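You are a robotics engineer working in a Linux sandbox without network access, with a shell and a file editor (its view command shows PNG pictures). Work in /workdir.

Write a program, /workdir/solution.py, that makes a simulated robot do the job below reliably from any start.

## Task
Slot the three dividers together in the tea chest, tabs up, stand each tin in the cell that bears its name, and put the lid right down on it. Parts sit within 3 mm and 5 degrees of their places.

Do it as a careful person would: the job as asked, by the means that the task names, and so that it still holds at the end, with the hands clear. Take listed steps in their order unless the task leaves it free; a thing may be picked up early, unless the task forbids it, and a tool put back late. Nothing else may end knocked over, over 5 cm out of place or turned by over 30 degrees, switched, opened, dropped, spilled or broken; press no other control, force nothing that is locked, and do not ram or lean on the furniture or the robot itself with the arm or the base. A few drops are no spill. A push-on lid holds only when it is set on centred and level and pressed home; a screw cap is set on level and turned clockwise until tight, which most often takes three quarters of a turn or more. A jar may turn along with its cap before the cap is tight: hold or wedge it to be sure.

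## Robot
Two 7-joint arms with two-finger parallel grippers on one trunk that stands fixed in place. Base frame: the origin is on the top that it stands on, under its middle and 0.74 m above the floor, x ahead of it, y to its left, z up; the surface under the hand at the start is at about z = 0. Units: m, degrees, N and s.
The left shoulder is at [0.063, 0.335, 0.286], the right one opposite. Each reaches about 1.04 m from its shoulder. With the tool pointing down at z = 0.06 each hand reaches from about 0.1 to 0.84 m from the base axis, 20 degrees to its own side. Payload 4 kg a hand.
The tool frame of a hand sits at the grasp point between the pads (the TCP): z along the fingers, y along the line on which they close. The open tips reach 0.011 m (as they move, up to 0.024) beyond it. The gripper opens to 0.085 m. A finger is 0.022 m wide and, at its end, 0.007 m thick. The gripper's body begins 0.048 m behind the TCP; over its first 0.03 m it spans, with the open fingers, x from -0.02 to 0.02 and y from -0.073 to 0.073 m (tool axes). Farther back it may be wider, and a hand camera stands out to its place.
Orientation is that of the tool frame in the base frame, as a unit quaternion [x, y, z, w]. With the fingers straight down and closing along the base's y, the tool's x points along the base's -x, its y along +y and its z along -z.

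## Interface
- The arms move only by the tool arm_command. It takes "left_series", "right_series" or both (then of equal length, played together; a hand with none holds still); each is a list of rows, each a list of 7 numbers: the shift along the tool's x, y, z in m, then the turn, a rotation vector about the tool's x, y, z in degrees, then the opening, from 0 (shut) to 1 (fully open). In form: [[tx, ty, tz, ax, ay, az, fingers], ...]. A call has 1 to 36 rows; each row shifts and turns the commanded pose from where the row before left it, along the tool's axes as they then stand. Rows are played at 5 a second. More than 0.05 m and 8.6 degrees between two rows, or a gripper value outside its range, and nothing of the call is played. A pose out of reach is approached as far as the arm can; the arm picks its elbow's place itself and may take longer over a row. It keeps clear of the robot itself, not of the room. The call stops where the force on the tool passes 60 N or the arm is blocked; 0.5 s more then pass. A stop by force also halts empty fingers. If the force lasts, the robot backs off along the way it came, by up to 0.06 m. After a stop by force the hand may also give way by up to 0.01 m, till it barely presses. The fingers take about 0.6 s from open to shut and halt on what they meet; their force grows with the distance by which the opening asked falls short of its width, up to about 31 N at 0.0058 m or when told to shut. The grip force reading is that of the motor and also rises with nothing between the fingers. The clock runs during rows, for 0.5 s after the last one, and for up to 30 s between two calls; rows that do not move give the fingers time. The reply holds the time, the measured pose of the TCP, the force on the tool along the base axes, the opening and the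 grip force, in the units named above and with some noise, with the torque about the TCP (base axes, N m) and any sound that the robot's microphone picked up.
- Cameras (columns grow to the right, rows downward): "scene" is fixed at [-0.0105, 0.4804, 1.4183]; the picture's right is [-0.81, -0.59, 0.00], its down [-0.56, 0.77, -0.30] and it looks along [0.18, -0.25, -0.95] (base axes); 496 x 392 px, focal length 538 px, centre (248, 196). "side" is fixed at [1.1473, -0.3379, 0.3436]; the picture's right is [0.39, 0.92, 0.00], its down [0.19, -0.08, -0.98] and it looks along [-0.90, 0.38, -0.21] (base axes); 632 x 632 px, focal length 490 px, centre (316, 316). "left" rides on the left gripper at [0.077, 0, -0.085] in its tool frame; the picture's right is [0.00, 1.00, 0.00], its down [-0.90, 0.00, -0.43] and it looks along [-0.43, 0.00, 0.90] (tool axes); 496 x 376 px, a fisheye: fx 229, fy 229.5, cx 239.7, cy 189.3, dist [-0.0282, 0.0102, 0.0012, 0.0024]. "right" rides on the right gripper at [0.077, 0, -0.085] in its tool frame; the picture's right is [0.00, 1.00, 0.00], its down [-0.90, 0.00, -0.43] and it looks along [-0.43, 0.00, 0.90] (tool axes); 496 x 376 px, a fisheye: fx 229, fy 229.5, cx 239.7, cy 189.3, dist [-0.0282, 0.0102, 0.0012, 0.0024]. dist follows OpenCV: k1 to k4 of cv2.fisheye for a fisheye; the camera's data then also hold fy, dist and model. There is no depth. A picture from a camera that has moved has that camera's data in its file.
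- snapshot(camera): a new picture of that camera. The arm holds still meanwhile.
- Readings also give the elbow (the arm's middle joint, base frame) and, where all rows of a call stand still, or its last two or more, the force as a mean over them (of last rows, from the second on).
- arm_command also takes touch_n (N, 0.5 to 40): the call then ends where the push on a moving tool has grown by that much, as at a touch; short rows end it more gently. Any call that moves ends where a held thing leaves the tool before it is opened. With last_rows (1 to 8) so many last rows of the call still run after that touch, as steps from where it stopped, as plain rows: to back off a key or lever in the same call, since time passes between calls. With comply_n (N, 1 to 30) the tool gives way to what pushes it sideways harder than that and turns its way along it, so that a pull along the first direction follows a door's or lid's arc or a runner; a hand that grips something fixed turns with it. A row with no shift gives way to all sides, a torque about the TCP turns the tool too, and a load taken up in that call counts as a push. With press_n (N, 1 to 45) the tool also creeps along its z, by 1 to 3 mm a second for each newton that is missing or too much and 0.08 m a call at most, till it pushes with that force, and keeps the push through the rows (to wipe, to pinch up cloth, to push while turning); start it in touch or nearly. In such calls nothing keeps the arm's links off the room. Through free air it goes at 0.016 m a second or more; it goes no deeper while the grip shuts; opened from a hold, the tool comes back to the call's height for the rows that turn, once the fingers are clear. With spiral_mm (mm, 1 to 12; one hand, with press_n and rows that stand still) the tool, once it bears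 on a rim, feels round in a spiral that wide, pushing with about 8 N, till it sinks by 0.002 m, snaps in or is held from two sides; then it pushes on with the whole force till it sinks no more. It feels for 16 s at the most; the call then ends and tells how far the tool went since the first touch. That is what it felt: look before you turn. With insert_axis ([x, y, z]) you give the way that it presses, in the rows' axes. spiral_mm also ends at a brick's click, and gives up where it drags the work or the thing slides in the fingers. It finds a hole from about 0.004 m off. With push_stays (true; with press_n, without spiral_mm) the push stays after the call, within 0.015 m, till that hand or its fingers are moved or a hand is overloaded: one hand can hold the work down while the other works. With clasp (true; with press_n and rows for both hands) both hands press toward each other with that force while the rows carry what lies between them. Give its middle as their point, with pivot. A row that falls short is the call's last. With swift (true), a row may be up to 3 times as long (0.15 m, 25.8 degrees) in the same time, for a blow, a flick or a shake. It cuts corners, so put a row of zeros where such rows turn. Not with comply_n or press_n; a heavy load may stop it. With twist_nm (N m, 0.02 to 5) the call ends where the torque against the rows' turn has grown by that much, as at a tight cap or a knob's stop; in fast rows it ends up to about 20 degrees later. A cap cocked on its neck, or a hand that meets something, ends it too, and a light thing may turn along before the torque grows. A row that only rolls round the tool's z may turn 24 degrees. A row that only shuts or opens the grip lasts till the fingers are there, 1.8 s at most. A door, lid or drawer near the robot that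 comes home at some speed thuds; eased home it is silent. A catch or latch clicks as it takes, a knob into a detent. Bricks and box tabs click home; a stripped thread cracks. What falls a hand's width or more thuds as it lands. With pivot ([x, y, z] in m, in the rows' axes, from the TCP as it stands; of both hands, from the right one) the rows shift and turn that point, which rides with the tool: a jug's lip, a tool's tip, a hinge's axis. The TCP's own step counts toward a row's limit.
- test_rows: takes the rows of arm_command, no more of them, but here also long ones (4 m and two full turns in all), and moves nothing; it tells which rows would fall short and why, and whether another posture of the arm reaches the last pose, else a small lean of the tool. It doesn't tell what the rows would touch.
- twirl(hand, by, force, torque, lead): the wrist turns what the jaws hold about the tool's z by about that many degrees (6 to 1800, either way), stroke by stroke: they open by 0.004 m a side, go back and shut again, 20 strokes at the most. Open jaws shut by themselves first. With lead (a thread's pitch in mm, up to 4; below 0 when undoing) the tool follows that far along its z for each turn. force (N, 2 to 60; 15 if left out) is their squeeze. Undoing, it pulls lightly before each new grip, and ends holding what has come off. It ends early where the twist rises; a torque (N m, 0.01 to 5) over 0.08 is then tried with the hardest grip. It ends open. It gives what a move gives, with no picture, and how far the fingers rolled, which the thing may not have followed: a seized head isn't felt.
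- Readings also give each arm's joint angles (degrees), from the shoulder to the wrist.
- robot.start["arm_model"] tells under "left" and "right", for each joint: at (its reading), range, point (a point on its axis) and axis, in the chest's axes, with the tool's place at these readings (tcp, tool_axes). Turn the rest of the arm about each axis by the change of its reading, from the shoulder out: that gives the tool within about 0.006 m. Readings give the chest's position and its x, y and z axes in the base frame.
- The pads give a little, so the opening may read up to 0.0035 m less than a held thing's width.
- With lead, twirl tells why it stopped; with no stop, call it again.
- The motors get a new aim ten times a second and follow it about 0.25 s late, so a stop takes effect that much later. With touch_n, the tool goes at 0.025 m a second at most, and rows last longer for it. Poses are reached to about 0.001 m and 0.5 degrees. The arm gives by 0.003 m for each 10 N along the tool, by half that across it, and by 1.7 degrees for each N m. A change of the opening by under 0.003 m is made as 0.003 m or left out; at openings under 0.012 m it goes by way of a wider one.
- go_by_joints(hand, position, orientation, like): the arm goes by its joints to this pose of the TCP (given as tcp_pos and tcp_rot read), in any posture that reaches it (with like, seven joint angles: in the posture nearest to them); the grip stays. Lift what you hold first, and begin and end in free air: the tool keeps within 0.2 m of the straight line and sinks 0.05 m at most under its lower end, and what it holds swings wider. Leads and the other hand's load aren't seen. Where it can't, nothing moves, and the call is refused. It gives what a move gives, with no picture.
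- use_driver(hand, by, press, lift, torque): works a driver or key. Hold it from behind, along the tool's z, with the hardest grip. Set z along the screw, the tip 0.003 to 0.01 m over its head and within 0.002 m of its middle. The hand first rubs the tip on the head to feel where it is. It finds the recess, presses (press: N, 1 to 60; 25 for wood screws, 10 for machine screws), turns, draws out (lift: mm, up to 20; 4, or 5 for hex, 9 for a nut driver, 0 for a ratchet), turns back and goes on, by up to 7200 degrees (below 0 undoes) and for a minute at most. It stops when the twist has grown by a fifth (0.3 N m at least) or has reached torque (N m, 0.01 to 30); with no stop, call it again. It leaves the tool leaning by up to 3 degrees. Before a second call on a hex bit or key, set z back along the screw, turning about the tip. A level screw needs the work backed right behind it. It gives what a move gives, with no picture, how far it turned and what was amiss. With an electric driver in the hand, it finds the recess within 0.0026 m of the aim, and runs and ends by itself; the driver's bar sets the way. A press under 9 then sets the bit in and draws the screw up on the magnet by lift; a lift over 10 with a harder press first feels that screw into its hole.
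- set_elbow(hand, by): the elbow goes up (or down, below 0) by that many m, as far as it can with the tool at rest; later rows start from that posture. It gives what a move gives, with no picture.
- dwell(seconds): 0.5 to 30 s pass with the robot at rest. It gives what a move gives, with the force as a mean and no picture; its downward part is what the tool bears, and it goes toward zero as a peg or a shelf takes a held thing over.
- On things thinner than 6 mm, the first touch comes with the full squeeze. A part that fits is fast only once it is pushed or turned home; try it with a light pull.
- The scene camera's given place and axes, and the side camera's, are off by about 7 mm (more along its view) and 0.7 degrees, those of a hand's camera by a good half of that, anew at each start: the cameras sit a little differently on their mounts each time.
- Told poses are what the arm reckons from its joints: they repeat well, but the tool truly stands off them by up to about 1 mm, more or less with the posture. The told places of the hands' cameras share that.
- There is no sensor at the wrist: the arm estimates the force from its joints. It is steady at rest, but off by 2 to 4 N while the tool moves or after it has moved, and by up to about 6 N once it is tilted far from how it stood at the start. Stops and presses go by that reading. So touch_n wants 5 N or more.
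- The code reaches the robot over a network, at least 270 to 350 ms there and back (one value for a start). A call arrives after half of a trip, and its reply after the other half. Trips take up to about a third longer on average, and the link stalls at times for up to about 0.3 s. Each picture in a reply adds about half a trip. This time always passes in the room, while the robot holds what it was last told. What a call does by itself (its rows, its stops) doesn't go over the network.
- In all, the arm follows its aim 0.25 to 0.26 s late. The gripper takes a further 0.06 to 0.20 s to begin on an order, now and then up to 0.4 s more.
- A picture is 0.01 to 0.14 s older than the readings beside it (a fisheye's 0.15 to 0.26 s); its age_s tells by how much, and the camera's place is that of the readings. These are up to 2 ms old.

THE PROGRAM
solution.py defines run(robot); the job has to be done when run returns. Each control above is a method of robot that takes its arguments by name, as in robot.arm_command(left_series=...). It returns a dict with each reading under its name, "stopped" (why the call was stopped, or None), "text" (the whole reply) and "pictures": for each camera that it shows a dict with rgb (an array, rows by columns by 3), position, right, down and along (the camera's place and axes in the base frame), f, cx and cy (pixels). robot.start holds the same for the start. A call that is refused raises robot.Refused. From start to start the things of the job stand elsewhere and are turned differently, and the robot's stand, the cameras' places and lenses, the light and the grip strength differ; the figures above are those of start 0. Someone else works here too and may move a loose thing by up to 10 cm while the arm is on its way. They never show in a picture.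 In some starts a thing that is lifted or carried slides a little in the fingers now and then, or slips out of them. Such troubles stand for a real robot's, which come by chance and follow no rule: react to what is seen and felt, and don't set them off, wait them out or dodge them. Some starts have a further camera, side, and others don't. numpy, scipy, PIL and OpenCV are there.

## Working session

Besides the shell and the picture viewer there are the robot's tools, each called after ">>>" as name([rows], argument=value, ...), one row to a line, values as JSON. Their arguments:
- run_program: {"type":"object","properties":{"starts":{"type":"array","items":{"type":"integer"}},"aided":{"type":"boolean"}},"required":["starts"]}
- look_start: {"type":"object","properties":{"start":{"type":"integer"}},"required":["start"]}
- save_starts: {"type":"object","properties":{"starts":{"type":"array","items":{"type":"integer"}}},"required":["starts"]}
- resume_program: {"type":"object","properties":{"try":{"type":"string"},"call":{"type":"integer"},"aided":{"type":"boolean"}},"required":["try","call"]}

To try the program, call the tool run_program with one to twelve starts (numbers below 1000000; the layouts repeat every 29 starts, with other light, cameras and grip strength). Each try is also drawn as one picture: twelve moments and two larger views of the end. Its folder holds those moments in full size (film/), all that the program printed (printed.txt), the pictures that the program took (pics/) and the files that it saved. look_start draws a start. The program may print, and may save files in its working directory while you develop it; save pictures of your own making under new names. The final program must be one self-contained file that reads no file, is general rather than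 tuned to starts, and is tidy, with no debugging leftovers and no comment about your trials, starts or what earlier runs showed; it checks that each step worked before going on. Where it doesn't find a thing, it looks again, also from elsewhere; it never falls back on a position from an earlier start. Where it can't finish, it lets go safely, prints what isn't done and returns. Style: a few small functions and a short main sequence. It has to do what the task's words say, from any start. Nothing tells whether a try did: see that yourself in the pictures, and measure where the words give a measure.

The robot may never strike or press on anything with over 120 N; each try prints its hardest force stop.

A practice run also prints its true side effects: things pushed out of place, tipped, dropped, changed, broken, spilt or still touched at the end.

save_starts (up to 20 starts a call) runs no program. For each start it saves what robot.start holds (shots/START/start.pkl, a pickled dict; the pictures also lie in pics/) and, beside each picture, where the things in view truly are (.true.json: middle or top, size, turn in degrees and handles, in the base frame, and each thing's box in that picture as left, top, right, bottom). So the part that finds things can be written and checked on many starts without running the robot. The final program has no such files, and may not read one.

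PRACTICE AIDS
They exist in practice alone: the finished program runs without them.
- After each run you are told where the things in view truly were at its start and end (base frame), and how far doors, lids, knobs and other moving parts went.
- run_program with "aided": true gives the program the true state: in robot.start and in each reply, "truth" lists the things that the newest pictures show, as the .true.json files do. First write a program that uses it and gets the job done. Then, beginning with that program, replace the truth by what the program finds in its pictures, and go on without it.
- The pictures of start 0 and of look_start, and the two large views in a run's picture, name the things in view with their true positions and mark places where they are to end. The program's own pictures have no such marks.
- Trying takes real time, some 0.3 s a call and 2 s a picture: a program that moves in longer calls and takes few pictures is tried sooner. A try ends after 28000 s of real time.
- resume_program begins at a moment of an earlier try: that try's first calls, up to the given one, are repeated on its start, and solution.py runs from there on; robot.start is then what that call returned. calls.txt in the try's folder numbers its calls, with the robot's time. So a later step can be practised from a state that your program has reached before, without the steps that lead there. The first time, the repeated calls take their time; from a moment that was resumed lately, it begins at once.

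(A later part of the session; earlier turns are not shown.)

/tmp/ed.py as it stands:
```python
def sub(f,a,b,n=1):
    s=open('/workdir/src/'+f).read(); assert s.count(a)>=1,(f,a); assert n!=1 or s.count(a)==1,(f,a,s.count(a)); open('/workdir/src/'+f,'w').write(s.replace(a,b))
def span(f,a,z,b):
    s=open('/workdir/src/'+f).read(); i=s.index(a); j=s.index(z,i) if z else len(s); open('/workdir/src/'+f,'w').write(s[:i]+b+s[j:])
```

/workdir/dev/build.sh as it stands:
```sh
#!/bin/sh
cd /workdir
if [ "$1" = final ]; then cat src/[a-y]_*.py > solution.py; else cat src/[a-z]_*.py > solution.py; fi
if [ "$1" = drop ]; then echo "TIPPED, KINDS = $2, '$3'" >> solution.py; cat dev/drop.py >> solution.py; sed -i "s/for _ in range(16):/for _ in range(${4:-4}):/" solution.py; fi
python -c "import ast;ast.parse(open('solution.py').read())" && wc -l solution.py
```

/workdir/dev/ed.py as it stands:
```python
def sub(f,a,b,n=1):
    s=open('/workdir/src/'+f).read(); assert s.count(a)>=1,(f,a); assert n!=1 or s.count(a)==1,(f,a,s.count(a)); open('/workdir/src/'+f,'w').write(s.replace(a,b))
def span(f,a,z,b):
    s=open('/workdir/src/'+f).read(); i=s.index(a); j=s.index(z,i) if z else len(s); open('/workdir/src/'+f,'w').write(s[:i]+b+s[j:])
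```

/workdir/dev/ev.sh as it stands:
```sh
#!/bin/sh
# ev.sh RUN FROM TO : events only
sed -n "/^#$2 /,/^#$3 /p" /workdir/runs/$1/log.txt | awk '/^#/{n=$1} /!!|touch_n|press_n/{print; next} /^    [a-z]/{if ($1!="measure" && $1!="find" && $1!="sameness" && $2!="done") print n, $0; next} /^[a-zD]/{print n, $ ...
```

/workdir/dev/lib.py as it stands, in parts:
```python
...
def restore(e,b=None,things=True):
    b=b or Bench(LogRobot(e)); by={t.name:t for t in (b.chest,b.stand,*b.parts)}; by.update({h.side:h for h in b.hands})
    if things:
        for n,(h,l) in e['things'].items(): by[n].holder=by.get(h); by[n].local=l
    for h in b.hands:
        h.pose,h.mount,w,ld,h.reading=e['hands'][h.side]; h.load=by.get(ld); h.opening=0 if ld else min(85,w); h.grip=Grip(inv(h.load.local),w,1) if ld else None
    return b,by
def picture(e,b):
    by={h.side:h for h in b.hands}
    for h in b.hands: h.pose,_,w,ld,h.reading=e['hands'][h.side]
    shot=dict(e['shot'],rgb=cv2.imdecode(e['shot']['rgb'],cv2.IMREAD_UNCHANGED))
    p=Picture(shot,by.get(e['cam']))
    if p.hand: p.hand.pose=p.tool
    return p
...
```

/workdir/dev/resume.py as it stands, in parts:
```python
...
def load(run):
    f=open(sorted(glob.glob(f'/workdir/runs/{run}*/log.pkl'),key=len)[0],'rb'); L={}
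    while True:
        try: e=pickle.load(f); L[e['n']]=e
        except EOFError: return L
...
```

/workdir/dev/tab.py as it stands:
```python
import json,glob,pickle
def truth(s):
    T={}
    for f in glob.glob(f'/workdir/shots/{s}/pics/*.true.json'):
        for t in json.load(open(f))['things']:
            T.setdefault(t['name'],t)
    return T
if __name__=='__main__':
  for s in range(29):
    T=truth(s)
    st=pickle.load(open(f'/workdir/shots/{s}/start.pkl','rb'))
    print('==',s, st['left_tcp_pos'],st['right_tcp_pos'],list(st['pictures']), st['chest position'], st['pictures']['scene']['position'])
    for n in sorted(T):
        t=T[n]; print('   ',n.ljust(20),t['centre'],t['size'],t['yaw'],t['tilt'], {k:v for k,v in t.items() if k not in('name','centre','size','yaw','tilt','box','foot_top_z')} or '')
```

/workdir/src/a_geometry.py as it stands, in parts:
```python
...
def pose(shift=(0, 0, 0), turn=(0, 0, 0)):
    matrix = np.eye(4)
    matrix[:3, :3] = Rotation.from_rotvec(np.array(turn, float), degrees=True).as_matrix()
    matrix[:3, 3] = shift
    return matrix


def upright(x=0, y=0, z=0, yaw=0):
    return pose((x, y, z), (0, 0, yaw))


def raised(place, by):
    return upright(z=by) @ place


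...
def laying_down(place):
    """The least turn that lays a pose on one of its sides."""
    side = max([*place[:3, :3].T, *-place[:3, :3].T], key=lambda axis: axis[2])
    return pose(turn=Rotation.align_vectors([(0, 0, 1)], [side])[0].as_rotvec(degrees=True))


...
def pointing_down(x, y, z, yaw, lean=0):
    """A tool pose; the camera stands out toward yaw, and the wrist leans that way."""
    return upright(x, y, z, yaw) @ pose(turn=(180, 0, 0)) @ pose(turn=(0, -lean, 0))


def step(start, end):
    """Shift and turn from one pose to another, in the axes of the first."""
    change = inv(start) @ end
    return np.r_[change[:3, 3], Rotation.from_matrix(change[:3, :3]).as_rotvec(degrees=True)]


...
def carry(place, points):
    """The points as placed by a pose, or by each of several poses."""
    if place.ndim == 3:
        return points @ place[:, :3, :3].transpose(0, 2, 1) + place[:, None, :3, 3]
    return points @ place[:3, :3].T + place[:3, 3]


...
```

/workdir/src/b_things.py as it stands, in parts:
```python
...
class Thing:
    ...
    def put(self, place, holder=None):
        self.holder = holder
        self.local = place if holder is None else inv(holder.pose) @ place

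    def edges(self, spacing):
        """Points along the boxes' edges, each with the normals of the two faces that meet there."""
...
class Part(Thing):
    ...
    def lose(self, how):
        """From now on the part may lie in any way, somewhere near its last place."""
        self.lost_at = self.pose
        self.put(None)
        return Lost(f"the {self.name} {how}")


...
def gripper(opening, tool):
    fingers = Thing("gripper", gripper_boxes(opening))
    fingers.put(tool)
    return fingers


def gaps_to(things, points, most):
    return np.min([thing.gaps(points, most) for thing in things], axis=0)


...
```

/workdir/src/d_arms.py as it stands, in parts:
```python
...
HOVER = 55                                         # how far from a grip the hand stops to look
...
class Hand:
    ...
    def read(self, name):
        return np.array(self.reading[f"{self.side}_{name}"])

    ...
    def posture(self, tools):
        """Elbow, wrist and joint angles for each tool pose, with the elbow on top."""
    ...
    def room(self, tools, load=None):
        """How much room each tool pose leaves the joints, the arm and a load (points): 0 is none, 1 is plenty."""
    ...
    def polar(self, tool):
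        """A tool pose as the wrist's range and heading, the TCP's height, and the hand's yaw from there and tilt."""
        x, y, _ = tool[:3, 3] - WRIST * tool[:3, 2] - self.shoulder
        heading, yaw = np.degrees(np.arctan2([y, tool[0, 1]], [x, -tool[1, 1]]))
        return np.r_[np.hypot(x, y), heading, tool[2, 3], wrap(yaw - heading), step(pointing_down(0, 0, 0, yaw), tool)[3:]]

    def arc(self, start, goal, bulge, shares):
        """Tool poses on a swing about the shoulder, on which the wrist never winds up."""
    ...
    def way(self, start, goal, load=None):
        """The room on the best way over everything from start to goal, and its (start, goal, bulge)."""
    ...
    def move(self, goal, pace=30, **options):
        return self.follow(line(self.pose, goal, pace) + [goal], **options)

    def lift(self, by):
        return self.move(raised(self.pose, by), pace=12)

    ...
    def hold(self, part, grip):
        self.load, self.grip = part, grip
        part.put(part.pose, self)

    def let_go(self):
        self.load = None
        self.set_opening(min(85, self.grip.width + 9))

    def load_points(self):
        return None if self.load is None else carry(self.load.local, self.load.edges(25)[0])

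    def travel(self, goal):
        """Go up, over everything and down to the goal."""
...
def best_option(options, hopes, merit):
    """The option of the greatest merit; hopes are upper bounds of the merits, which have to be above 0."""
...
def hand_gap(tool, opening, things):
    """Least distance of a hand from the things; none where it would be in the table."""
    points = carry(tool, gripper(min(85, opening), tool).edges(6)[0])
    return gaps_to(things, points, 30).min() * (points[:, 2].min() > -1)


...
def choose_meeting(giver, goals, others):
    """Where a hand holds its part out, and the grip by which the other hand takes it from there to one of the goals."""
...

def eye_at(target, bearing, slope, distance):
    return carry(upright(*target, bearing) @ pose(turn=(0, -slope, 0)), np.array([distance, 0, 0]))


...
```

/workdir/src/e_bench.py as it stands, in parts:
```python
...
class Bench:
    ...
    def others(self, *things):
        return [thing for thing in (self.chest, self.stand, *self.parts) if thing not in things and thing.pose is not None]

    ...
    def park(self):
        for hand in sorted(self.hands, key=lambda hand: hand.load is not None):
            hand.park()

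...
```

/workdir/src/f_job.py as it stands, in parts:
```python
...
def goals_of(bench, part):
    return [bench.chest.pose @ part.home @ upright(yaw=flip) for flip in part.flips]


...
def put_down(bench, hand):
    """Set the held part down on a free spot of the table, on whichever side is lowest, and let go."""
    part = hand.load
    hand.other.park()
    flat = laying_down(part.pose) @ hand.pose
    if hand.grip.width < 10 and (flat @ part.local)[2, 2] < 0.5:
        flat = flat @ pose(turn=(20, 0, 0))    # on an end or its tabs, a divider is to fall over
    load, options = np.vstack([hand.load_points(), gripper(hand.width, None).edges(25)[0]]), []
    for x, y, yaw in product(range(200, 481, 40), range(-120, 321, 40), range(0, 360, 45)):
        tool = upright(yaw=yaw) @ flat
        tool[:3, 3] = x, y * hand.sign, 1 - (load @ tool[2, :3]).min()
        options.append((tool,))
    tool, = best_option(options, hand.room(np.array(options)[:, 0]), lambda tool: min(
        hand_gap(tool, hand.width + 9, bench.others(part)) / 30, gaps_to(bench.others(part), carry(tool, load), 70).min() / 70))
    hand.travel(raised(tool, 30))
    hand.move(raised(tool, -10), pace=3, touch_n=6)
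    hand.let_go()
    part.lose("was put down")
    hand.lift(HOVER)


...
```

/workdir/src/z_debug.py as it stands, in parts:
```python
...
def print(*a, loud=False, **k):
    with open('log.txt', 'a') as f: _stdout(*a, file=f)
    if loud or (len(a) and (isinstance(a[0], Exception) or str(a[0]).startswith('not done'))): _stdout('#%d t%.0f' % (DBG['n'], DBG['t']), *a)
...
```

```bash
cd /workdir; export OMP_NUM_THREADS=1 OPENBLAS_NUM_THREADS=1; python dev/score.py 019; sh dev/ev.sh 019_start77 33 69 | head -40; cat dev/score.py; cat dev/see.py
```

```text
019_start77 222.5/+5 Z-12 248.3/+3 Z-4 290.6/+3 Z-4 185.8/-43 Z-10 430.2/+43 Z-10 488.0/-39 Z-10 366.7/-10 Z-10 243.0/-26 Z-10 265.3/-24 Z-10 454.0/-44 Z-46
019_start78  0.4/+0  0.0/+0  0.2/+0  0.7/+0  1.8/+0  0.4/+0  0.8/+0  2.4/+0  1.9/+0  1.0/+0
019_start79  0.3/+0  0.0/+0  0.2/+1  1.2/+0  1.5/+1  0.7/+0  2.5/+0  1.3/-2  1.5/+0  1.4/+0
019_start80  0.6/+0  0.0/+0  0.5/+0  0.6/+0  1.5/+0  2.0/-1  0.5/-1  0.6/+0  0.8/+0  1.0/+0
019_start81  0.4/-1  0.0/+0  1.1/+0  1.9/+1  0.2/-1  1.3/-1  0.2/+0  0.1/+0  0.9/+0  1.0/+0
019_start82  0.4/+0  0.0/+0  0.5/+0  1.3/+0  0.8/+0  1.7/-1  1.2/+0  1.5/+0  1.5/+0  0.0/+0
019_start83  0.2/+0  0.0/+0  0.7/+0  1.5/+0  0.8/+0  1.1/+0  0.8/+0  2.1/+0  0.7/+0  1.0/+0
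019_start84  1.2/+0  1.4/+0  0.8/+0  1.6/-1  1.6/+0  1.7/+0  1.7/+0  1.4/-1  1.3/-1  1.4/+0
019_start85  1.2/+1  1.0/+0  0.5/+1  1.8/+0  2.2/+1  1.8/+1  0.3/+1  1.6/-1  2.1/+1  1.4/+0
019_start86  0.5/+0  0.0/+0  0.6/+0  1.2/+0  0.5/+0  0.7/+0  0.6/+0  1.2/+0  0.7/+1  0.0/+0
tins rms [0.96 0.96] mean [ 0.16 -0.  ] [1.31 2.01 2.48]
#33 fit chest 0.9 [396.1 6.3 0. -0. -0. -170.5] true [395. 5.] z0 yaw -170.0 tilt 0 
#33 calibrate right [-2.5 -0.9 -11.4 0.0 0.0 0.6] [396.1 6.3 0. -0. -0. -170.5] true [395. 5.] z0 yaw -170.0 tilt 0 
#34 choose_grip twin left 5 [566.2 -69.4 60.2 -97.3 0.0 -0. -0.] 
#36 measure_any_way stand 0.7 [229.2 -208.6 0.2 0.3 -0.1 -166.4] true [230. -209.] z0 yaw 104.0 tilt 0 
#36 fit twin 0.6 [228.7 -208.7 6.2 0.3 -0.1 -166.5] true [230. -209.] z6 yaw -166.0 tilt 0 
#38 t156 L arm 12 [256.3 -203.1 60.5] w20.7 {'touch_n': 8} 
#40 fit twin 0.8 [229.1 -209.2 6.2 0.3 -0.1 -166.5] true [230. -209.] z6 yaw -167.0 tilt 0 
#42 t164 L arm 25 [422.2 -12.1 155.1] w0.0 !! row 17 : the held thing left the tool; 
#42 the twin slipped out of the fingers
#53 locate twin [1.5 0.5] centre [312.5 -156.0 27.6] up [0.0 -0.6 -0.7] x [-0.9 -0.2 0.1] true [313. -159.] z-2 yaw 15.0 tilt 144 
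#61 locate twin [1.8 0.6] centre [313.8 -158.6 25.7] up [0.0 -0.5 -0.8] x [0.9 0.2 -0.0] true [313. -159.] z-2 yaw 15.0 tilt 144 
#62 choose_grip twin right 40 [343.7 -13.8 44.8 -158.8 -54.7 7.5 -3.9] 
#65 t278 R arm 12 [319.5 -171.8 46.6] w56.0 {'touch_n': 8} 
#67 fit twin 0.4 [312.1 -140.4 49.4 143.5 19.0 -0.5] true [313. -159.] z-2 yaw 15.0 tilt 144 
#68 there is no room for the hands
#68 there is no room for the hands
#68 there is no room for the hands
#68 there is no room for the hands
#68 there is no room for the hands
#68 there is no room for the hands
#68 there is no room for the hands
#68 there is no room for the hands
#68 there is no room for the hands
#68 there is no room for the hands
#68 there is no room for the hands
#68 there is no room for the hands
#68 there is no room for the hands
#68 there is no room for the hands
#68 there is no room for the hands
#68 not done: twin, long, middle tab divider, lemon tin, rooibos tin, breakfast tin, mint tin, assam tin, earl grey tin, lid
exec(open('/workdir/dev/lib.py').read())
A=[]
for run in [r for a in sys.argv[1:] for r in sorted(glob.glob('/workdir/runs/%s*'%a))]:
    L=load(run.split('/')[-1]); last={}
    for e in L.values():
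        T={t['name']:t for t in e['truth'] or []}
        for n,t in T.items():
            if 'tea chest' in T: last[n]=(t,T['tea chest'])
    out=[]
    for p in make_parts():
        t,c=last[NAME.get(p.name,p.name)]; d=step(p.home,inv(true_pose(c))@true_pose(t)); C=true_pose(c); off=(inv(C@p.home)@true_pose(t))[:3,3]; a=(t['yaw']-c['yaw']+45)%90-45
        out.append('%4.1f/%+d'%(norm(off[:2]),a)+('' if abs(off[2])<1.5 else ' Z%.0f'%off[2])); A.append((*off,a,p.kind=='tin'))
    print(run[-11:],' '.join(out),flush=True)
A=np.array(A); t=A[A[:,4]>0]; t=t[abs(t[:,2])<2]; print('tins rms',t[:,:2].std(0),'mean',t[:,:2].mean(0),np.percentile(norm(t[:,:2],axis=1),[50,90,100]))
"""see.py RUN thing n1 n2 ... : pictures with the believed outline (state at next snapshot if '+')"""
exec(open('/workdir/dev/lib.py').read())
L=load(sys.argv[1]); ims=[]; K=sorted(L)
for a in sys.argv[3:]:
    n=int(a.rstrip('+')); e=L[n]; b,by=restore(e); pic=picture(e,b)
    if a.endswith('+'):
        i=K.index(n)+1
        while K[i]==K[i-1]+1 and i+1<len(K): i+=1
        b2,by2=restore(L[K[i]])
        for t in (b.chest,b.stand,*b.parts):
            h,l=L[K[i]]['things'][t.name]; t.holder=by.get(h); t.local=l
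    t=[v for k,v in by.items() if k.startswith(sys.argv[2])]
    g,o=b.split(t[0]) if t else ([],[])
    im=show(pic,g,o); cv2.putText(im,a,(10,30),0,1,(0,255,255),2); ims.append(im)
if len(ims)>1 and len(ims)%2: ims.append(ims[0]*0)
cv2.imwrite('/workdir/pics/m.png',ims[0] if len(ims)==1 else np.vstack([np.hstack(ims[i:i+2]) for i in range(0,len(ims),2)]))
```

View /workdir/runs/019_start77/film.png

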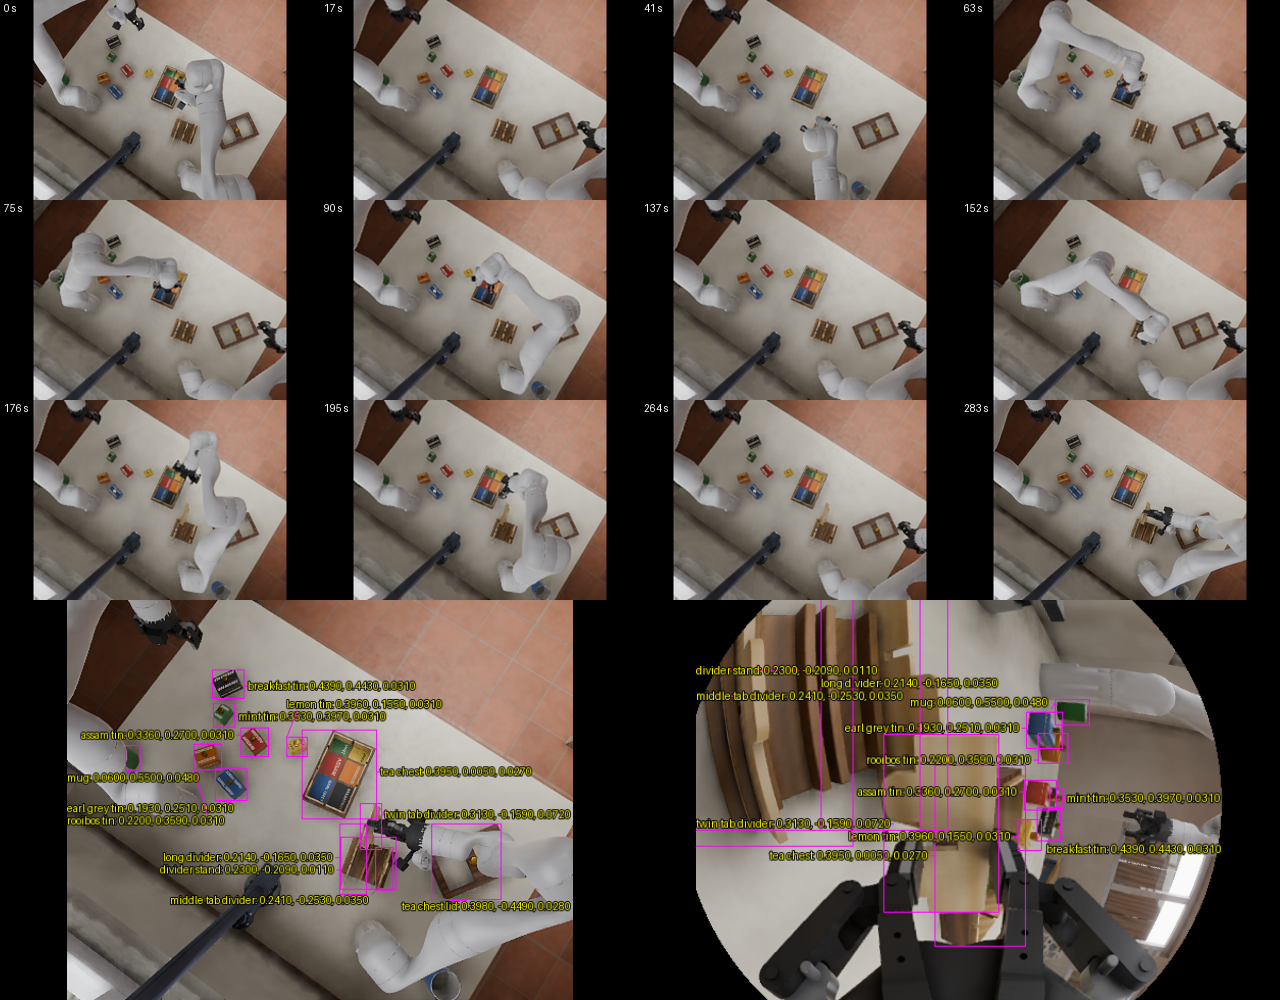

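```bash
cd /workdir; export OMP_NUM_THREADS=1 OPENBLAS_NUM_THREADS=1; sed -n '/^#62 /,/^#68 /p' runs/019_start77/log.txt | cut -c1-200; grep -m6 TROUBLE runs/019_start77/log.txt; cat > /tmp/t.py <<'EOF'
exec(open('/workdir/dev/lib.py').read())
L=load('019_start77'); e=L[67]; b,by=restore(e); pic=picture(e,b)
h=by['right']; p=b.parts[0]; tool,w=e['extra']['grips']['left'] or (None,None)
g=min(p.rough_grips,key=lambda g:norm(step(p.pose@g.tool,h.pose)))
print(step(p.pose@g.tool,h.pose), g.width, g.worth, step(np.eye(4),g.tool))
h.hold(p,g); h.pose=raised(h.pose,45)
print('polar',h.polar(h.pose)); load=h.load_points()
print('posture',h.posture(h.pose[None])[2], 'room',h.room(h.pose[None],load), 'way rest',h.way(h.pose,h.berth,load)[0])
for end in h.berth,:
    r,(s,t,bu)=h.way(h.pose,end,load); A=h.arc(s,t,bu,np.linspace(0,1,17)); print(bu,h.room(A,load)); print(h.posture(A)[2].round())
try: print(choose_meeting(h,goals_of(b,p),b.others(p)))
except Blocked as x: print(x)
EOF
python /tmp/t.py
```

```text
#62 t264 R arm 13 [ 399.5 -502.1  271.1] F [-0.7, 0.8, 0.5] w85.1 q [-34  12  -8 100   2  68   0]  
   TROUBLE in choose_grip there is no room for the hands
    choose_grip twin tab divider right 40 [ 343.73  -13.87   44.86 -158.86  -54.72    7.55   -3.91] (1.8s)
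#63 t273 R arm 29 [ 333.1 -215.1   77.9] F [-0.7, 1.9, 2.5] w56.4 q [ -20   48    1  121  -48   62 -104]  
#64 t274 R arm 4 [ 328.3 -199.    66.3] F [-0.6, -1.4, 1.7] w56.0 q [ -19   50    0  123  -51   59 -102]  
#65 t278 R arm 12 [ 319.5 -171.8   46.6] F [-1.7, -0.4, 1.7] w56.0 q [-17  53  -3 125 -56  54 -98] {'touch_n': 8} 
#66 t280 R arm 2 [ 319.4 -171.6   46.9] F [-1.6, -0.4, 4.4] w40.1 q [-17  53  -3 125 -56  54 -98]  
#67 snap right
    fit twin tab divider 0.49 [ 312.13 -140.44   49.49  143.56   19.03   -0.5 ] true [ 313. -159.] z-2 yaw 15.0 tilt 144 (0.1s)
#68 t283 R arm 7 [ 319.7 -171.5   91.1] F [-0.9, 1.2, -1.4] w40.1 q [ -16   46   -2  126  -54   58 -104]  
   TROUBLE in set_in the twin tab divider slipped out of the fingers
   TROUBLE in choose_grip there is no room for the hands
   TROUBLE in choose_meeting there is no room for the hands
   TROUBLE in put_down there is no room for the hands
   TROUBLE in put_down there is no room for the hands
   TROUBLE in put_down there is no room for the hands
[-1.79  1.21  0.29 -0.11 -0.16 -0.19] 40 0.4 [   0.     20.55   20.     -0.   -127.28  127.28]
polar [ 344.32  -13.71   90.55 -158.73  -54.86    7.18   -3.73]
posture [[ -13.71   46.      0.    126.39  -55.15   59.45 -103.02]] room [1.] way rest 1.0
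0 [1. 1. 1. 1. 1. 1. 1. 1. 1. 1. 1. 1. 1. 1. 1. 1. 1.]
[[ -14.   37.    0.  126.  -51.   65. -112.]
 [ -15.   35.    0.  125.  -41.   66. -112.]
 [ -15.   33.    0.  125.  -31.   67. -111.]
 [ -16.   31.    0.  124.  -22.   68. -109.]
 [ -17.   30.    0.  123.  -14.   68. -106.]
 [ -18.   28.    0.  122.   -7.   68. -101.]
 [ -19.   27.    0.  121.    0.   66.  -96.]
 [ -19.   26.    0.  120.    6.   64.  -90.]
 [ -20.   25.    0.  119.   10.   62.  -84.]
 [ -21.   25.    0.  118.   14.   59.  -76.]
 [ -22.   24.    0.  118.   16.   55.  -68.]
 [ -23.   24.    0.  117.   17.   52.  -59.]
 [ -23.   24.    0.  116.   16.   48.  -49.]
 [ -24.   24.    0.  116.   14.   45.  -38.]
 [ -25.   24.    0.  115.   10.   43.  -26.]
 [ -26.   24.    0.  115.    5.   41.  -12.]
 [ -27.   24.    0.  115.    0.   41.    2.]]
there is no room for the hands
```

```bash
cd /workdir; export OMP_NUM_THREADS=1 OPENBLAS_NUM_THREADS=1; python - <<'EOF'
exec(open('/workdir/dev/ed.py').read())
sub('f_job.py','''    """Set the held part down on a free spot of the table, on whichever side is lowest, and let go."""
    part = hand.load
    hand.other.park()
    flat = laying_down(part.pose) @ hand.pose
''','''    """Set the held part down on a free spot of the table, on the side that faces away from the hand, and let go."""
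    part, hanging = hand.load, pointing_down(0, 0, 0, 0)
    hand.other.park()
    flat = laying_down(hanging @ part.local) @ hanging
''')
EOF
cat > /tmp/t.py <<'EOF'
exec(open('/workdir/dev/lib.py').read())
L=load('019_start77'); e=L[67]; b,by=restore(e); pic=picture(e,b)
h=by['right']; start=raised(h.pose,45)
class Done(Exception): pass
def tr(goal):
    room=h.way(h.pose,goal,h.load_points())[0]; raise Done(room,h.polar(goal)[4:].round(),(goal@h.load.local)[2,:3].round(1))
h.travel=tr; h.other.park=lambda:None
dice=np.random.default_rng(0); bad=0
for p in b.parts[:4]+b.parts[5:6]+b.parts[-1:]:
    keep=p.holder,p.local; R=[]
    G=list(p.rough_grips)+list(p.grips)
    for i in dice.choice(len(G),14):
        g=G[i]; h.pose=start; p.put(start@inv(g.tool)); h.hold(p,g); h.reading=dict(h.reading,right_width=g.width/1000)
        try: put_down(b,h)
        except Done as d: R.append(round(d.args[0],1))
        except Blocked: R.append('X'); print(p.name,g.width,step(np.eye(4),g.tool))
    print(p.name,*R); p.holder,p.local=keep
EOF
time python /tmp/t.py
```

```text
twin tab divider 5 [-19.55   0.    30.09 173.87  -0.   -46.59]
twin tab divider 58 [  37.17    8.54   29.    -37.89 -104.09  104.09]
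twin tab divider 40 [-53.12  13.39  20.    89.   -15.69 -15.69]
twin tab divider 40 [  71.21  -15.75   20.     37.89 -104.09 -104.09]
twin tab divider 1.0 1.0 1.0 1.0 X 1.0 1.0 X 1.0 X X 1.0 1.0 1.0
long divider 5 [ 49.55  -0.    30.09   0.   150.     0.  ]
long divider 40 [ -96.88   13.39   20.    -20.53  116.4  -116.4 ]
long divider 40 [ 39.88 -13.39  20.   -89.   -15.69  15.69]
long divider 40 [103.21  15.75  20.    85.99 -31.3  -31.3 ]
long divider 1.0 1.0 1.0 1.0 0.8 1.0 X 1.0 X X 1.0 1.0 X 1.0
middle tab divider 40 [  50.63   17.43   20.    -37.89 -104.09  104.09]
middle tab divider 58 [-12.63 -15.06  29.   -85.99  31.3  -31.3 ]
middle tab divider 40 [  40.88  -13.39   20.     20.53 -116.4  -116.4 ]
middle tab divider 40 [ 21.37 -17.43  20.   -85.99  31.3  -31.3 ]
middle tab divider 40 [  66.63   17.43   20.    -37.89 -104.09  104.09]
middle tab divider 40 [47.12 13.39 20.   89.   15.69 15.69]
middle tab divider 40 [  47.12   13.39   20.    -20.53  116.4  -116.4 ]
middle tab divider 1.0 1.0 1.0 1.0 X X X 1.0 X 1.0 X X X 1.0
lemon tin 1.0 1.0 1.0 1.0 1.0 1.0 1.0 1.0 1.0 1.0 1.0 1.0 1.0 1.0
breakfast tin 1.0 1.0 1.0 1.0 1.0 1.0 1.0 1.0 1.0 1.0 1.0 1.0 1.0 1.0
lid 1.0 1.0 1.0 1.0 1.0 1.0 1.0 1.0 1.0 1.0 1.0 1.0 1.0 1.0
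real	1m35.460s
user	1m35.197s
sys	0m0.232s
```

```bash
cd /workdir; export OMP_NUM_THREADS=1 OPENBLAS_NUM_THREADS=1; python - <<'EOF'
exec(open('/workdir/dev/ed.py').read())
span('f_job.py','    load, options = np.vstack([hand.load_points()','    hand.travel(raised(tool, 30))','''    opening, load, others, options = min(85, hand.width + 9), hand.load_points(), bench.others(part), []
    flat[2, 3] = 1 - (np.vstack([load, gripper(opening, None).edges(6)[0]]) @ flat[2, :3]).min()
    for x, y, yaw in product(range(200, 481, 40), range(-120, 321, 40), range(0, 360, 45)):
        options.append((upright(x, y * hand.sign, 0, yaw) @ flat,))
    tool, = best_option(options, hand.room(np.array(options)[:, 0]), lambda tool: min(
        hand_gap(tool, opening, others) / 30, gaps_to(others, carry(tool, load), 70).min() / 70))
''')
sub('f_job.py',"    flat = laying_down(hanging @ part.local) @ hanging\n","    flat = laying_down(hanging @ part.local) @ hanging\n")
EOF
sed -n '/^def put_down/,/^def install/p' src/f_job.py; time python /tmp/t.py
```

```text
def put_down(bench, hand):
    """Set the held part down on a free spot of the table, on the side that faces away from the hand, and let go."""
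    part, hanging = hand.load, pointing_down(0, 0, 0, 0)
    hand.other.park()
    flat = laying_down(hanging @ part.local) @ hanging
    if hand.grip.width < 10 and (flat @ part.local)[2, 2] < 0.5:
        flat = flat @ pose(turn=(20, 0, 0))    # on an end or its tabs, a divider is to fall over
    opening, load, others, options = min(85, hand.width + 9), hand.load_points(), bench.others(part), []
    flat[2, 3] = 1 - (np.vstack([load, gripper(opening, None).edges(6)[0]]) @ flat[2, :3]).min()
    for x, y, yaw in product(range(200, 481, 40), range(-120, 321, 40), range(0, 360, 45)):
        options.append((upright(x, y * hand.sign, 0, yaw) @ flat,))
    tool, = best_option(options, hand.room(np.array(options)[:, 0]), lambda tool: min(
        hand_gap(tool, opening, others) / 30, gaps_to(others, carry(tool, load), 70).min() / 70))
    hand.travel(raised(tool, 30))
    hand.move(raised(tool, -10), pace=3, touch_n=6)
    hand.let_go()
    part.lose("was put down")
    hand.lift(HOVER)


def install(bench, part):
twin tab divider 5 [-19.55   0.    30.09 173.87  -0.   -46.59]
twin tab divider 58 [  37.17    8.54   29.    -37.89 -104.09  104.09]
twin tab divider 1.0 1.0 1.0 1.0 X 1.0 1.0 X 1.0 1.0 0.8 1.0 1.0 1.0
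long divider 5 [ 49.55  -0.    30.09   0.   150.     0.  ]
long divider 40 [103.21  15.75  20.    85.99 -31.3  -31.3 ]
long divider 1.0 1.0 1.0 1.0 1.0 1.0 X 1.0 1.0 1.0 1.0 1.0 X 1.0
middle tab divider 58 [-12.63 -15.06  29.   -85.99  31.3  -31.3 ]
middle tab divider 1.0 1.0 1.0 1.0 0.8 X 1.0 1.0 0.7 1.0 0.8 1.0 1.0 1.0
lemon tin 1.0 1.0 1.0 1.0 1.0 1.0 1.0 1.0 1.0 1.0 1.0 1.0 1.0 1.0
breakfast tin 1.0 1.0 1.0 1.0 1.0 1.0 1.0 1.0 1.0 1.0 1.0 1.0 1.0 1.0
lid 1.0 1.0 1.0 1.0 1.0 1.0 1.0 1.0 1.0 1.0 1.0 1.0 1.0 1.0
real	0m58.910s
user	0m58.550s
sys	0m0.308s
```

```bash
cd /workdir; export OMP_NUM_THREADS=1 OPENBLAS_NUM_THREADS=1; python - <<'EOF'
exec(open('/workdir/dev/ed.py').read())
span('f_job.py','def put_down','def install','''def put_down(bench, hand):
    """Set the held part down on a free spot of the table and let go."""
    part = hand.load
    hand.other.park()
    tool = choose_spot(hand, bench.others(part))
    hand.travel(raised(tool, 30))
    hand.move(raised(tool, -10), pace=3, touch_n=6)
    hand.let_go()
    part.lose("was put down")
    hand.lift(HOVER)


''')
sub('d_arms.py','def eye_at(','''def choose_spot(hand, others):
    """A tool pose in which the held part rests on bare table: flat on a side if it can, else as it hangs."""
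    hanging, load, opening, options = pointing_down(0, 0, 0, 0), hand.load_points(), min(85, hand.width + 9), []
    flat = laying_down(hanging @ hand.load.local) @ hanging
    if hand.grip.width < 10 and (flat @ hand.load.local)[2, 2] < 0.5:
        flat = flat @ pose(turn=(20, 0, 0))    # on an end or its tabs, a divider is to fall over
    for attitude, worth in (flat, 1), (hanging, 0.2):
        height = 1 - (np.vstack([load, gripper(opening, None).edges(6)[0]]) @ attitude[2, :3]).min()
        options += [(upright(x, y * hand.sign, height, yaw) @ attitude, worth)
                    for x, y, yaw in product(range(200, 481, 40), range(-120, 321, 40), range(0, 360, 45))]
    tools, worths = map(np.array, zip(*options))
    return best_option(options, hand.room(tools) * worths, lambda tool, worth: worth * min(
        hand_gap(tool, opening, others) / 30, gaps_to(others, carry(tool, load), 70).min() / 70))[0]


def eye_at(''')
EOF
time python /tmp/t.py; sh dev/build.sh
```

```text
twin tab divider 1.0 1.0 1.0 1.0 1.0 1.0 1.0 1.0 1.0 1.0 1.0 1.0 1.0 1.0
long divider 1.0 1.0 1.0 1.0 1.0 1.0 1.0 1.0 1.0 1.0 1.0 1.0 1.0 1.0
middle tab divider 1.0 1.0 1.0 1.0 1.0 1.0 1.0 1.0 1.0 1.0 1.0 1.0 1.0 1.0
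lemon tin 1.0 1.0 1.0 1.0 1.0 1.0 1.0 1.0 1.0 1.0 1.0 1.0 1.0 1.0
breakfast tin 1.0 1.0 1.0 1.0 1.0 1.0 1.0 1.0 1.0 1.0 1.0 1.0 1.0 1.0
lid 1.0 1.0 1.0 1.0 1.0 1.0 1.0 1.0 1.0 1.0 1.0 1.0 1.0 1.0
1614 solution.py
real	1m23.030s
user	1m22.327s
sys	0m0.676s
```

>>> run_program(starts=[77,87,88,89], aided=true)

```text
start 77: the program ran to its end; ended at 775 s after 246 calls; force stops 0; side effects: none; picture: runs/020_start77/film.png
truly, at the start (base frame, m): tea chest middle [0.395, 0.005, 0.027], turned -170.0 degrees; mint tin middle [0.353, 0.397, 0.031], turned 90.0 degrees; assam tin middle [0.336, 0.27, 0.031], turned 74.0 degrees; earl grey tin middle [0.193, 0.251, 0.031], turned 76.0 degrees; lemon tin middle [0.396, 0.155, 0.031], turned -123.0 degrees; rooibos tin middle [0.22, 0.359, 0.031], turned 143.0 degrees; breakfast tin middle [0.439, 0.443, 0.031], turned -29.0 degrees; twin tab divider middle [0.23, -0.209, 0.035], turned -166.0 degrees; long divider middle [0.22, -0.165, 0.035], turned -166.0 degrees; middle tab divider middle [0.241, -0.253, 0.035], turned -166.0 degrees; tea chest lid middle [0.398, -0.449, 0.028], turned 146.0 degrees; divider stand middle [0.23, -0.209, 0.011], turned 104.0 degrees
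truly, at the end (base frame, m): tea chest middle [0.396, 0.004, 0.027], turned -170.0 degrees; mint tin middle [0.471, 0.047, 0.041], turned -170.0 degrees; assam tin middle [0.412, 0.038, 0.041], turned -170.0 degrees; earl grey tin middle [0.333, 0.025, 0.041], turned -170.0 degrees; lemon tin middle [0.479, -0.012, 0.041], turned 11.0 degrees; rooibos tin middle [0.422, -0.022, 0.041], turned -171.0 degrees; breakfast tin middle [0.343, -0.036, 0.041], turned 9.0 degrees; twin tab divider middle [0.453, 0.014, 0.039], turned -80.0 degrees; long divider middle [0.396, 0.005, 0.039], turned -170.0 degrees; middle tab divider middle [0.381, 0.002, 0.039], turned 99.0 degrees; tea chest lid middle [0.396, 0.005, 0.074], turned -170.0 degrees; mug middle [0.06, -0.55, 0.048], turned -140.0 degrees; mug middle [0.06, 0.55, 0.048], turned -140.0 degrees; divider stand middle [0.23, -0.209, 0.011], turned 103.0 degrees

start 87: the program ran to its end; ended at 881 s after 272 calls; force stops 0; side effects: none; picture: runs/020_start87/film.png
truly, at the start (base frame, m): tea chest middle [0.267, 0.061, 0.027], turned 86.0 degrees; mint tin middle [0.07, 0.437, 0.031], turned -166.0 degrees; assam tin middle [0.364, 0.367, 0.031], turned 121.0 degrees; earl grey tin middle [0.124, 0.124, 0.031], turned -140.0 degrees; lemon tin middle [0.446, 0.256, 0.031], turned -176.0 degrees; rooibos tin middle [0.186, 0.281, 0.031], turned -58.0 degrees; breakfast tin middle [0.408, 0.481, 0.031], turned -148.0 degrees; twin tab divider middle [0.246, -0.149, 0.035], turned 178.0 degrees; long divider middle [0.247, -0.104, 0.035], turned 178.0 degrees; middle tab divider middle [0.244, -0.194, 0.035], turned 178.0 degrees; tea chest lid middle [0.322, -0.343, 0.028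], turned 166.0 degrees; divider stand middle [0.246, -0.149, 0.011], turned 88.0 degrees
truly, at the end (base frame, m): tea chest middle [0.267, 0.061, 0.027], turned 86.0 degrees; mint tin middle [0.293, -0.02, 0.041], turned 87.0 degrees; assam tin middle [0.296, 0.038, 0.041], turned -94.0 degrees; earl grey tin middle [0.302, 0.118, 0.041], turned -95.0 degrees; lemon tin middle [0.23, -0.016, 0.041], turned 87.0 degrees; rooibos tin middle [0.235, 0.044, 0.041], turned 86.0 degrees; breakfast tin middle [0.241, 0.122, 0.041], turned -94.0 degrees; twin tab divider middle [0.263, 0.005, 0.039], turned 176.0 degrees; long divider middle [0.267, 0.061, 0.039], turned 86.0 degrees; middle tab divider middle [0.268, 0.076, 0.039], turned 176.0 degrees; tea chest lid middle [0.267, 0.062, 0.074], turned 86.0 degrees; mug middle [0.01, -0.5, 0.048], turned -140.0 degrees
#87 t311 the lemon tin is not where it was
#164 t554 the mint tin slipped out of the fingers
#209 t695 the assam tin stands otherwise than it seemed

start 88: the program ran to its end; ended at 1001 s after 286 calls; force stops 0; side effects: none; picture: runs/020_start88/film.png
truly, at the start (base frame, m): tea chest middle [0.327, 0.039, 0.027], turned -106.0 degrees; mint tin middle [0.372, -0.26, 0.031], turned -113.0 degrees; assam tin middle [0.176, -0.192, 0.031], turned -71.0 degrees; earl grey tin middle [0.394, -0.152, 0.031], turned -101.0 degrees; lemon tin middle [0.288, -0.185, 0.031], turned 82.0 degrees; rooibos tin middle [0.488, -0.235, 0.031], turned -166.0 degrees; breakfast tin middle [0.289, -0.454, 0.031], turned 103.0 degrees; twin tab divider middle [0.252, 0.273, 0.035], turned 9.0 degrees; long divider middle [0.259, 0.228, 0.035], turned 9.0 degrees; middle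 tab divider middle [0.245, 0.317, 0.035], turned 9.0 degrees; tea chest lid middle [0.345, 0.434, 0.028], turned -178.0 degrees; divider stand middle [0.252, 0.273, 0.011], turned -81.0 degrees; mug middle [0.59, -0.5, 0.048], turned 40.0 degrees
truly, at the end (base frame, m): tea chest middle [0.327, 0.039, 0.027], turned -106.0 degrees; mint tin middle [0.321, 0.126, 0.041], turned -106.0 degrees; assam tin middle [0.303, 0.068, 0.041], turned 74.0 degrees; earl grey tin middle [0.282, -0.008, 0.041], turned 74.0 degrees; lemon tin middle [0.379, 0.106, 0.041], turned 74.0 degrees; rooibos tin middle [0.363, 0.05, 0.041], turned 74.0 degrees; breakfast tin middle [0.341, -0.026, 0.041], turned -106.0 degrees; twin tab divider middle [0.344, 0.094, 0.039], turned 164.0 degrees; long divider middle [0.328, 0.039, 0.039], turned -106.0 degrees; middle tab divider middle [0.323, 0.024, 0.039], turned -17.0 degrees; tea chest lid middle [0.328, 0.038, 0.074], turned -106.0 degrees; mug middle [0.59, -0.5, 0.048], turned 40.0 degrees; mug middle [0.59, 0.6, 0.048], turned 40.0 degrees; divider stand middle [0.252, 0.272, 0.011], turned -81.0 degrees
#41 t158 the twin tab divider slipped out of the fingers
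#110 t411 the lemon tin was missed by the fingers
#215 t747 the assam tin slipped out of the fingers

start 89: the program ran to its end; ended at 836 s after 250 calls; force stops 0; side effects: none; picture: runs/020_start89/film.png
truly, at the start (base frame, m): tea chest middle [0.263, -0.025, 0.027], turned -171.0 degrees; mint tin middle [0.169, 0.451, 0.031], turned 41.0 degrees; assam tin middle [0.424, 0.278, 0.031], turned -58.0 degrees; earl grey tin middle [0.027, 0.111, 0.031], turned 95.0 degrees; lemon tin middle [0.366, 0.192, 0.031], turned 115.0 degrees; rooibos tin middle [0.271, 0.217, 0.031], turned 13.0 degrees; breakfast tin middle [0.265, 0.329, 0.031], turned 91.0 degrees; twin tab divider middle [0.246, -0.214, 0.035], turned 174.0 degrees; long divider middle [0.25, -0.17, 0.035], turned 174.0 degrees; middle tab divider middle [0.242, -0.259, 0.035], turned 174.0 degrees; tea chest lid middle [0.328, -0.44, 0.028], turned -133.0 degrees; divider stand middle [0.246, -0.214, 0.011], turned 84.0 degrees
truly, at the end (base frame, m): tea chest middle [0.263, -0.024, 0.027], turned -171.0 degrees; mint tin middle [0.338, 0.019, 0.041], turned -171.0 degrees; assam tin middle [0.28, 0.01, 0.041], turned 9.0 degrees; earl grey tin middle [0.201, -0.003, 0.041], turned -171.0 degrees; lemon tin middle [0.348, -0.042, 0.041], turned -169.0 degrees; rooibos tin middle [0.289, -0.051, 0.041], turned -170.0 degrees; breakfast tin middle [0.21, -0.063, 0.041], turned 9.0 degrees; twin tab divider middle [0.32, -0.015, 0.039], turned -81.0 degrees; long divider middle [0.263, -0.024, 0.039], turned -171.0 degrees; middle tab divider middle [0.247, -0.026, 0.039], turned 99.0 degrees; tea chest lid middle [0.264, -0.023, 0.074], turned 9.0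 degrees; divider stand middle [0.246, -0.214, 0.011], turned 84.0 degrees; mug middle [0.01, -0.55, 0.048], turned -140.0 degrees; mug middle [0.01, 0.55, 0.048], turned -140.0 degrees
#89 t321 the lemon tin slipped out of the fingers
```

```bash
cd /workdir; sh dev/ev.sh 019_start82 130 160; sh dev/ev.sh 019_start86 104 125;  sh dev/ev.sh 019_start86 196 220
```

```text
#130 read_name rooibos tin True [0.6 -0.3] -0.3 true [0.8 0.1] 0.0 
#132 choose_grip breakfast tin left 16 [259.8 22.4 71.8 42.6 0. 0.0 0.] 
#134 measure_any_way breakfast tin 0.9 [299.4 428.9 -0.6 0.0 0. 139.9] true [298. 429.] z0 yaw -40.0 tilt 0 
#136 t456 L arm 12 [298.6 428.5 72.] w32.5 {'touch_n': 8} 
#139 the breakfast tin was missed by the fingers
#148 locate breakfast tin [1.1 0.9] centre [253.6 356.1 31.] up [-0. -0. 1.] x [-0.7 0.6 -0.] true [252. 356.] z0 yaw -41.0 tilt 0 
#150 choose_grip breakfast tin left 16 [252.1 6.8 73.5 -2.7 -0. -10. -0.] 
#153 t524 L arm 12 [255.4 355.5 74.4] w32.5 {'touch_n': 8} 
#155 fit breakfast tin 0.9 [253.3 355.8 -0. -0. -0. 139.1] true [252. 355.] z0 yaw -41.0 tilt 0 
#105 t365 R arm 12 [487.1 -288. 72.4] w31.7 {'touch_n': 8} 
#107 fit rooibos tin 0.7 [487.3 -286.0 -0.9 0.0 -0.0 34.2] true [487. -288.] z0 yaw -145.0 tilt 0 
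#109 t373 R arm 36 [490.2 -246.8 172.8] w0.0 !! heard: thud row 11 : the held thing left the tool; 
#109 the rooibos tin slipped out of the fingers
#117 locate rooibos tin [2.1 0.9] centre [451.2 -317.3 31.] up [0. -0. 1.] x [-0.7 -0.7 -0.] true [451. -319.] z0 yaw -134.0 tilt 0 
#119 choose_grip rooibos tin right 16 [391.3 1.8 72. -121.0 0. -0. -0.] 
#122 t434 R arm 12 [451.5 -318.2 72.3] w32.4 {'touch_n': 8} 
#124 fit rooibos tin 0.7 [451.2 -317.4 -0. 0. -0. -134.5] true [451. -319.] z0 yaw -134.0 tilt 0 
#196 measure_any_way earl grey tin 0.9 [534.5 11.2 -0.6 0.0 -0.0 115.3] true [536. 11.] z0 yaw -65.0 tilt 0 
#198 t666 L arm 12 [536. 10.6 71.9] w32.4 {'touch_n': 8} 
#200 fit earl grey tin 0.9 [534.6 10.6 -0.6 0.0 -0.0 115.2] true [536. 10.] z0 yaw -65.0 tilt 0 
#201 t669 L arm 7 [535.9 10.6 112.7] w0.0 !! row 5 : the held thing left the tool; 
#201 the earl grey tin slipped out of the fingers
#210 locate earl grey tin [2.1 0.7] centre [535.9 9.5 31.] up [-0. 0. 1.] x [-0.4 0.9 -0.] true [537. 9.] z0 yaw -66.0 tilt 0 
#212 choose_grip earl grey tin left 16 [573.7 -33.9 72. 72.8 -0. -0. -0.] 
#215 t738 L arm 12 [536.8 9.6 73.6] w32.4 {'touch_n': 8} 
#217 fit earl grey tin 0.9 [535.4 9.8 -0. -0. 0. 114.0] true [537. 9.] z0 yaw -66.0 tilt 0 
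```

```bash
cd /workdir; export OMP_NUM_THREADS=1; python dev/score.py 020; cp -r src dev/src_020; cat src/[a-y]_*.py | wc -l; for w in 110 120 130; do cat src/[a-y]_*.py | awk -v w=$w 'length>w' | wc -l; done; awk 'length>120{print FILENAME":"FNR": "length}' src/[a-y]_*.py | tr '\n' ' '; python -m pyflakes solution.py 2>&1 | head -3; sh dev/ev.sh 020_start88 38 75; sh dev/ev.sh 020_start87 84 100;
```

```text
020_start77  0.4/+0  1.0/+0  0.7/-1  1.1/+1  0.4/-1  0.3/-1  1.8/+0  0.7/+0  1.3/+0  1.0/+0
020_start87  1.4/+0  0.0/+0  0.5/+0  1.2/+1  1.8/+0  0.3/+0  1.5/+1  0.1/+0  0.5/-1  1.0/+0
020_start88  1.2/+0  1.0/+0  0.3/-1  1.6/+0  1.2/+0  1.0/+0  2.1/+0  0.6/+0  1.4/+0  1.4/+0
020_start89  0.2/+0  0.0/+0  0.8/+0  1.3/+2  0.5/+1  0.6/+0  0.8/+0  1.2/+0  1.1/+0  1.4/+0
tins rms [0.92 0.65] mean [-0.21  0.06] [1.07 1.73 2.11]
1531
78
19
6
src/b_things.py:159: 125 src/b_things.py:172: 133 src/b_things.py:178: 130 src/b_things.py:190: 141 src/c_sight.py:59: 128 src/c_sight.py:138: 123 src/c_sight.py:236: 123 src/c_sight.py:258: 127 src/c_sight.py:354: 137 src/c_sight.py:356: 131 src/d_arms.py:54: 126 src/d_arms.py:109: 123 src/d_arms.py:274: 124 src/d_arms.py:283: 164 src/d_arms.py:309: 121 src/d_arms.py:312: 126 src/e_bench.py:21: 123 src/f_job.py:15: 131 src/f_job.py:148: 128 
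python3.13: No module named pyflakes
#38 t153 R arm 12 [281. 276.2 60.1] w20.4 {'touch_n': 8} 
#40 fit twin 0.8 [253.8 273.0 5.7 0.1 -0.0 9.1] true [252. 272.] z6 yaw 10.0 tilt 0 
#41 t158 R arm 7 [280.6 276.2 104.6] w0.0 !! row 6 : the held thing left the tool; 
#41 the twin slipped out of the fingers
#52 locate twin [0.4 0.6] centre [255.7 272.8 35.2] up [-0. -0. 1.] x [-0.9 -0.1 0.] true [256. 272.] z6 yaw 10.0 tilt 0 
#53 choose_grip twin right 5 [647.4 69.8 60.2 -60.4 -0. -0. -0.] 
#56 t232 R arm 12 [282.4 276.1 60.] w21.5 {'touch_n': 8} 
#58 fit twin 0.5 [256.0 272.3 6.2 -0. -0. -170.4] true [256. 272.] z6 yaw 9.0 tilt 0 
#63 measure_load twin 0.8 in hand [-1.9 -0.5 1.1 -0.4 0.3 0.2] true [343. 95.] z72 yaw 164.0 tilt 2 
#64 t259 R arm 30 [318.3 100.2 69.] w4.8 {'touch_n': 6} 
#65 t262 R arm 18 [318.3 100.4 64.2] w4.8 {'touch_n': 6} !! row 14 : TOUCH; 
#65 is_seated twin True [-0.0 0.2 0.2 0. -0. -0.] true [344. 94.] z10 yaw 164.0 tilt 0 
#68 of twin EVIDENCE 1.8 141 
#68 is_seated twin True [-0.0 0.2 -0. -0. 0. 0.] true [344. 94.] z10 yaw 164.0 tilt 0 
#71 choose_grip long right 5 [584.4 71.8 60.2 117.6 -0.0 -0.2 0.] 
#73 measure_any_way stand 0.6 [253.9 272.4 -0.2 -0.2 -0.1 9.3] true [252. 272.] z0 yaw -81.0 tilt 0 
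#73 fit long 0.5 [260.9 227.9 5.9 -0.2 -0.1 9.0] true [259. 227.] z6 yaw 9.0 tilt 0 
#75 t299 R arm 12 [242. 224. 60.3] w21.1 {'touch_n': 8} 
#85 choose_grip lemon tin left 16 [393.1 -10.7 71.7 15.9 0.0 -0.0 -0.] 
#87 measure_any_way lemon tin 0.0 [422.1 245.9 -0.0 0. 0. 18.5] true [370. 241.] z0 yaw -178.0 tilt 0 
#87 the lemon tin is not where it was
#95 locate lemon tin [1.9 0.7] centre [370.0 241.5 31.] up [-0. 0. 1.] x [1. 0.0 -0.] true [370. 241.] z0 yaw -178.0 tilt 0 
#97 choose_grip lemon tin right 16 [650.3 61.5 72. 106.8 -0. 0. 0.] 
#100 t375 R arm 12 [368.9 240.9 71.3] w32.5 {'touch_n': 8} 
```

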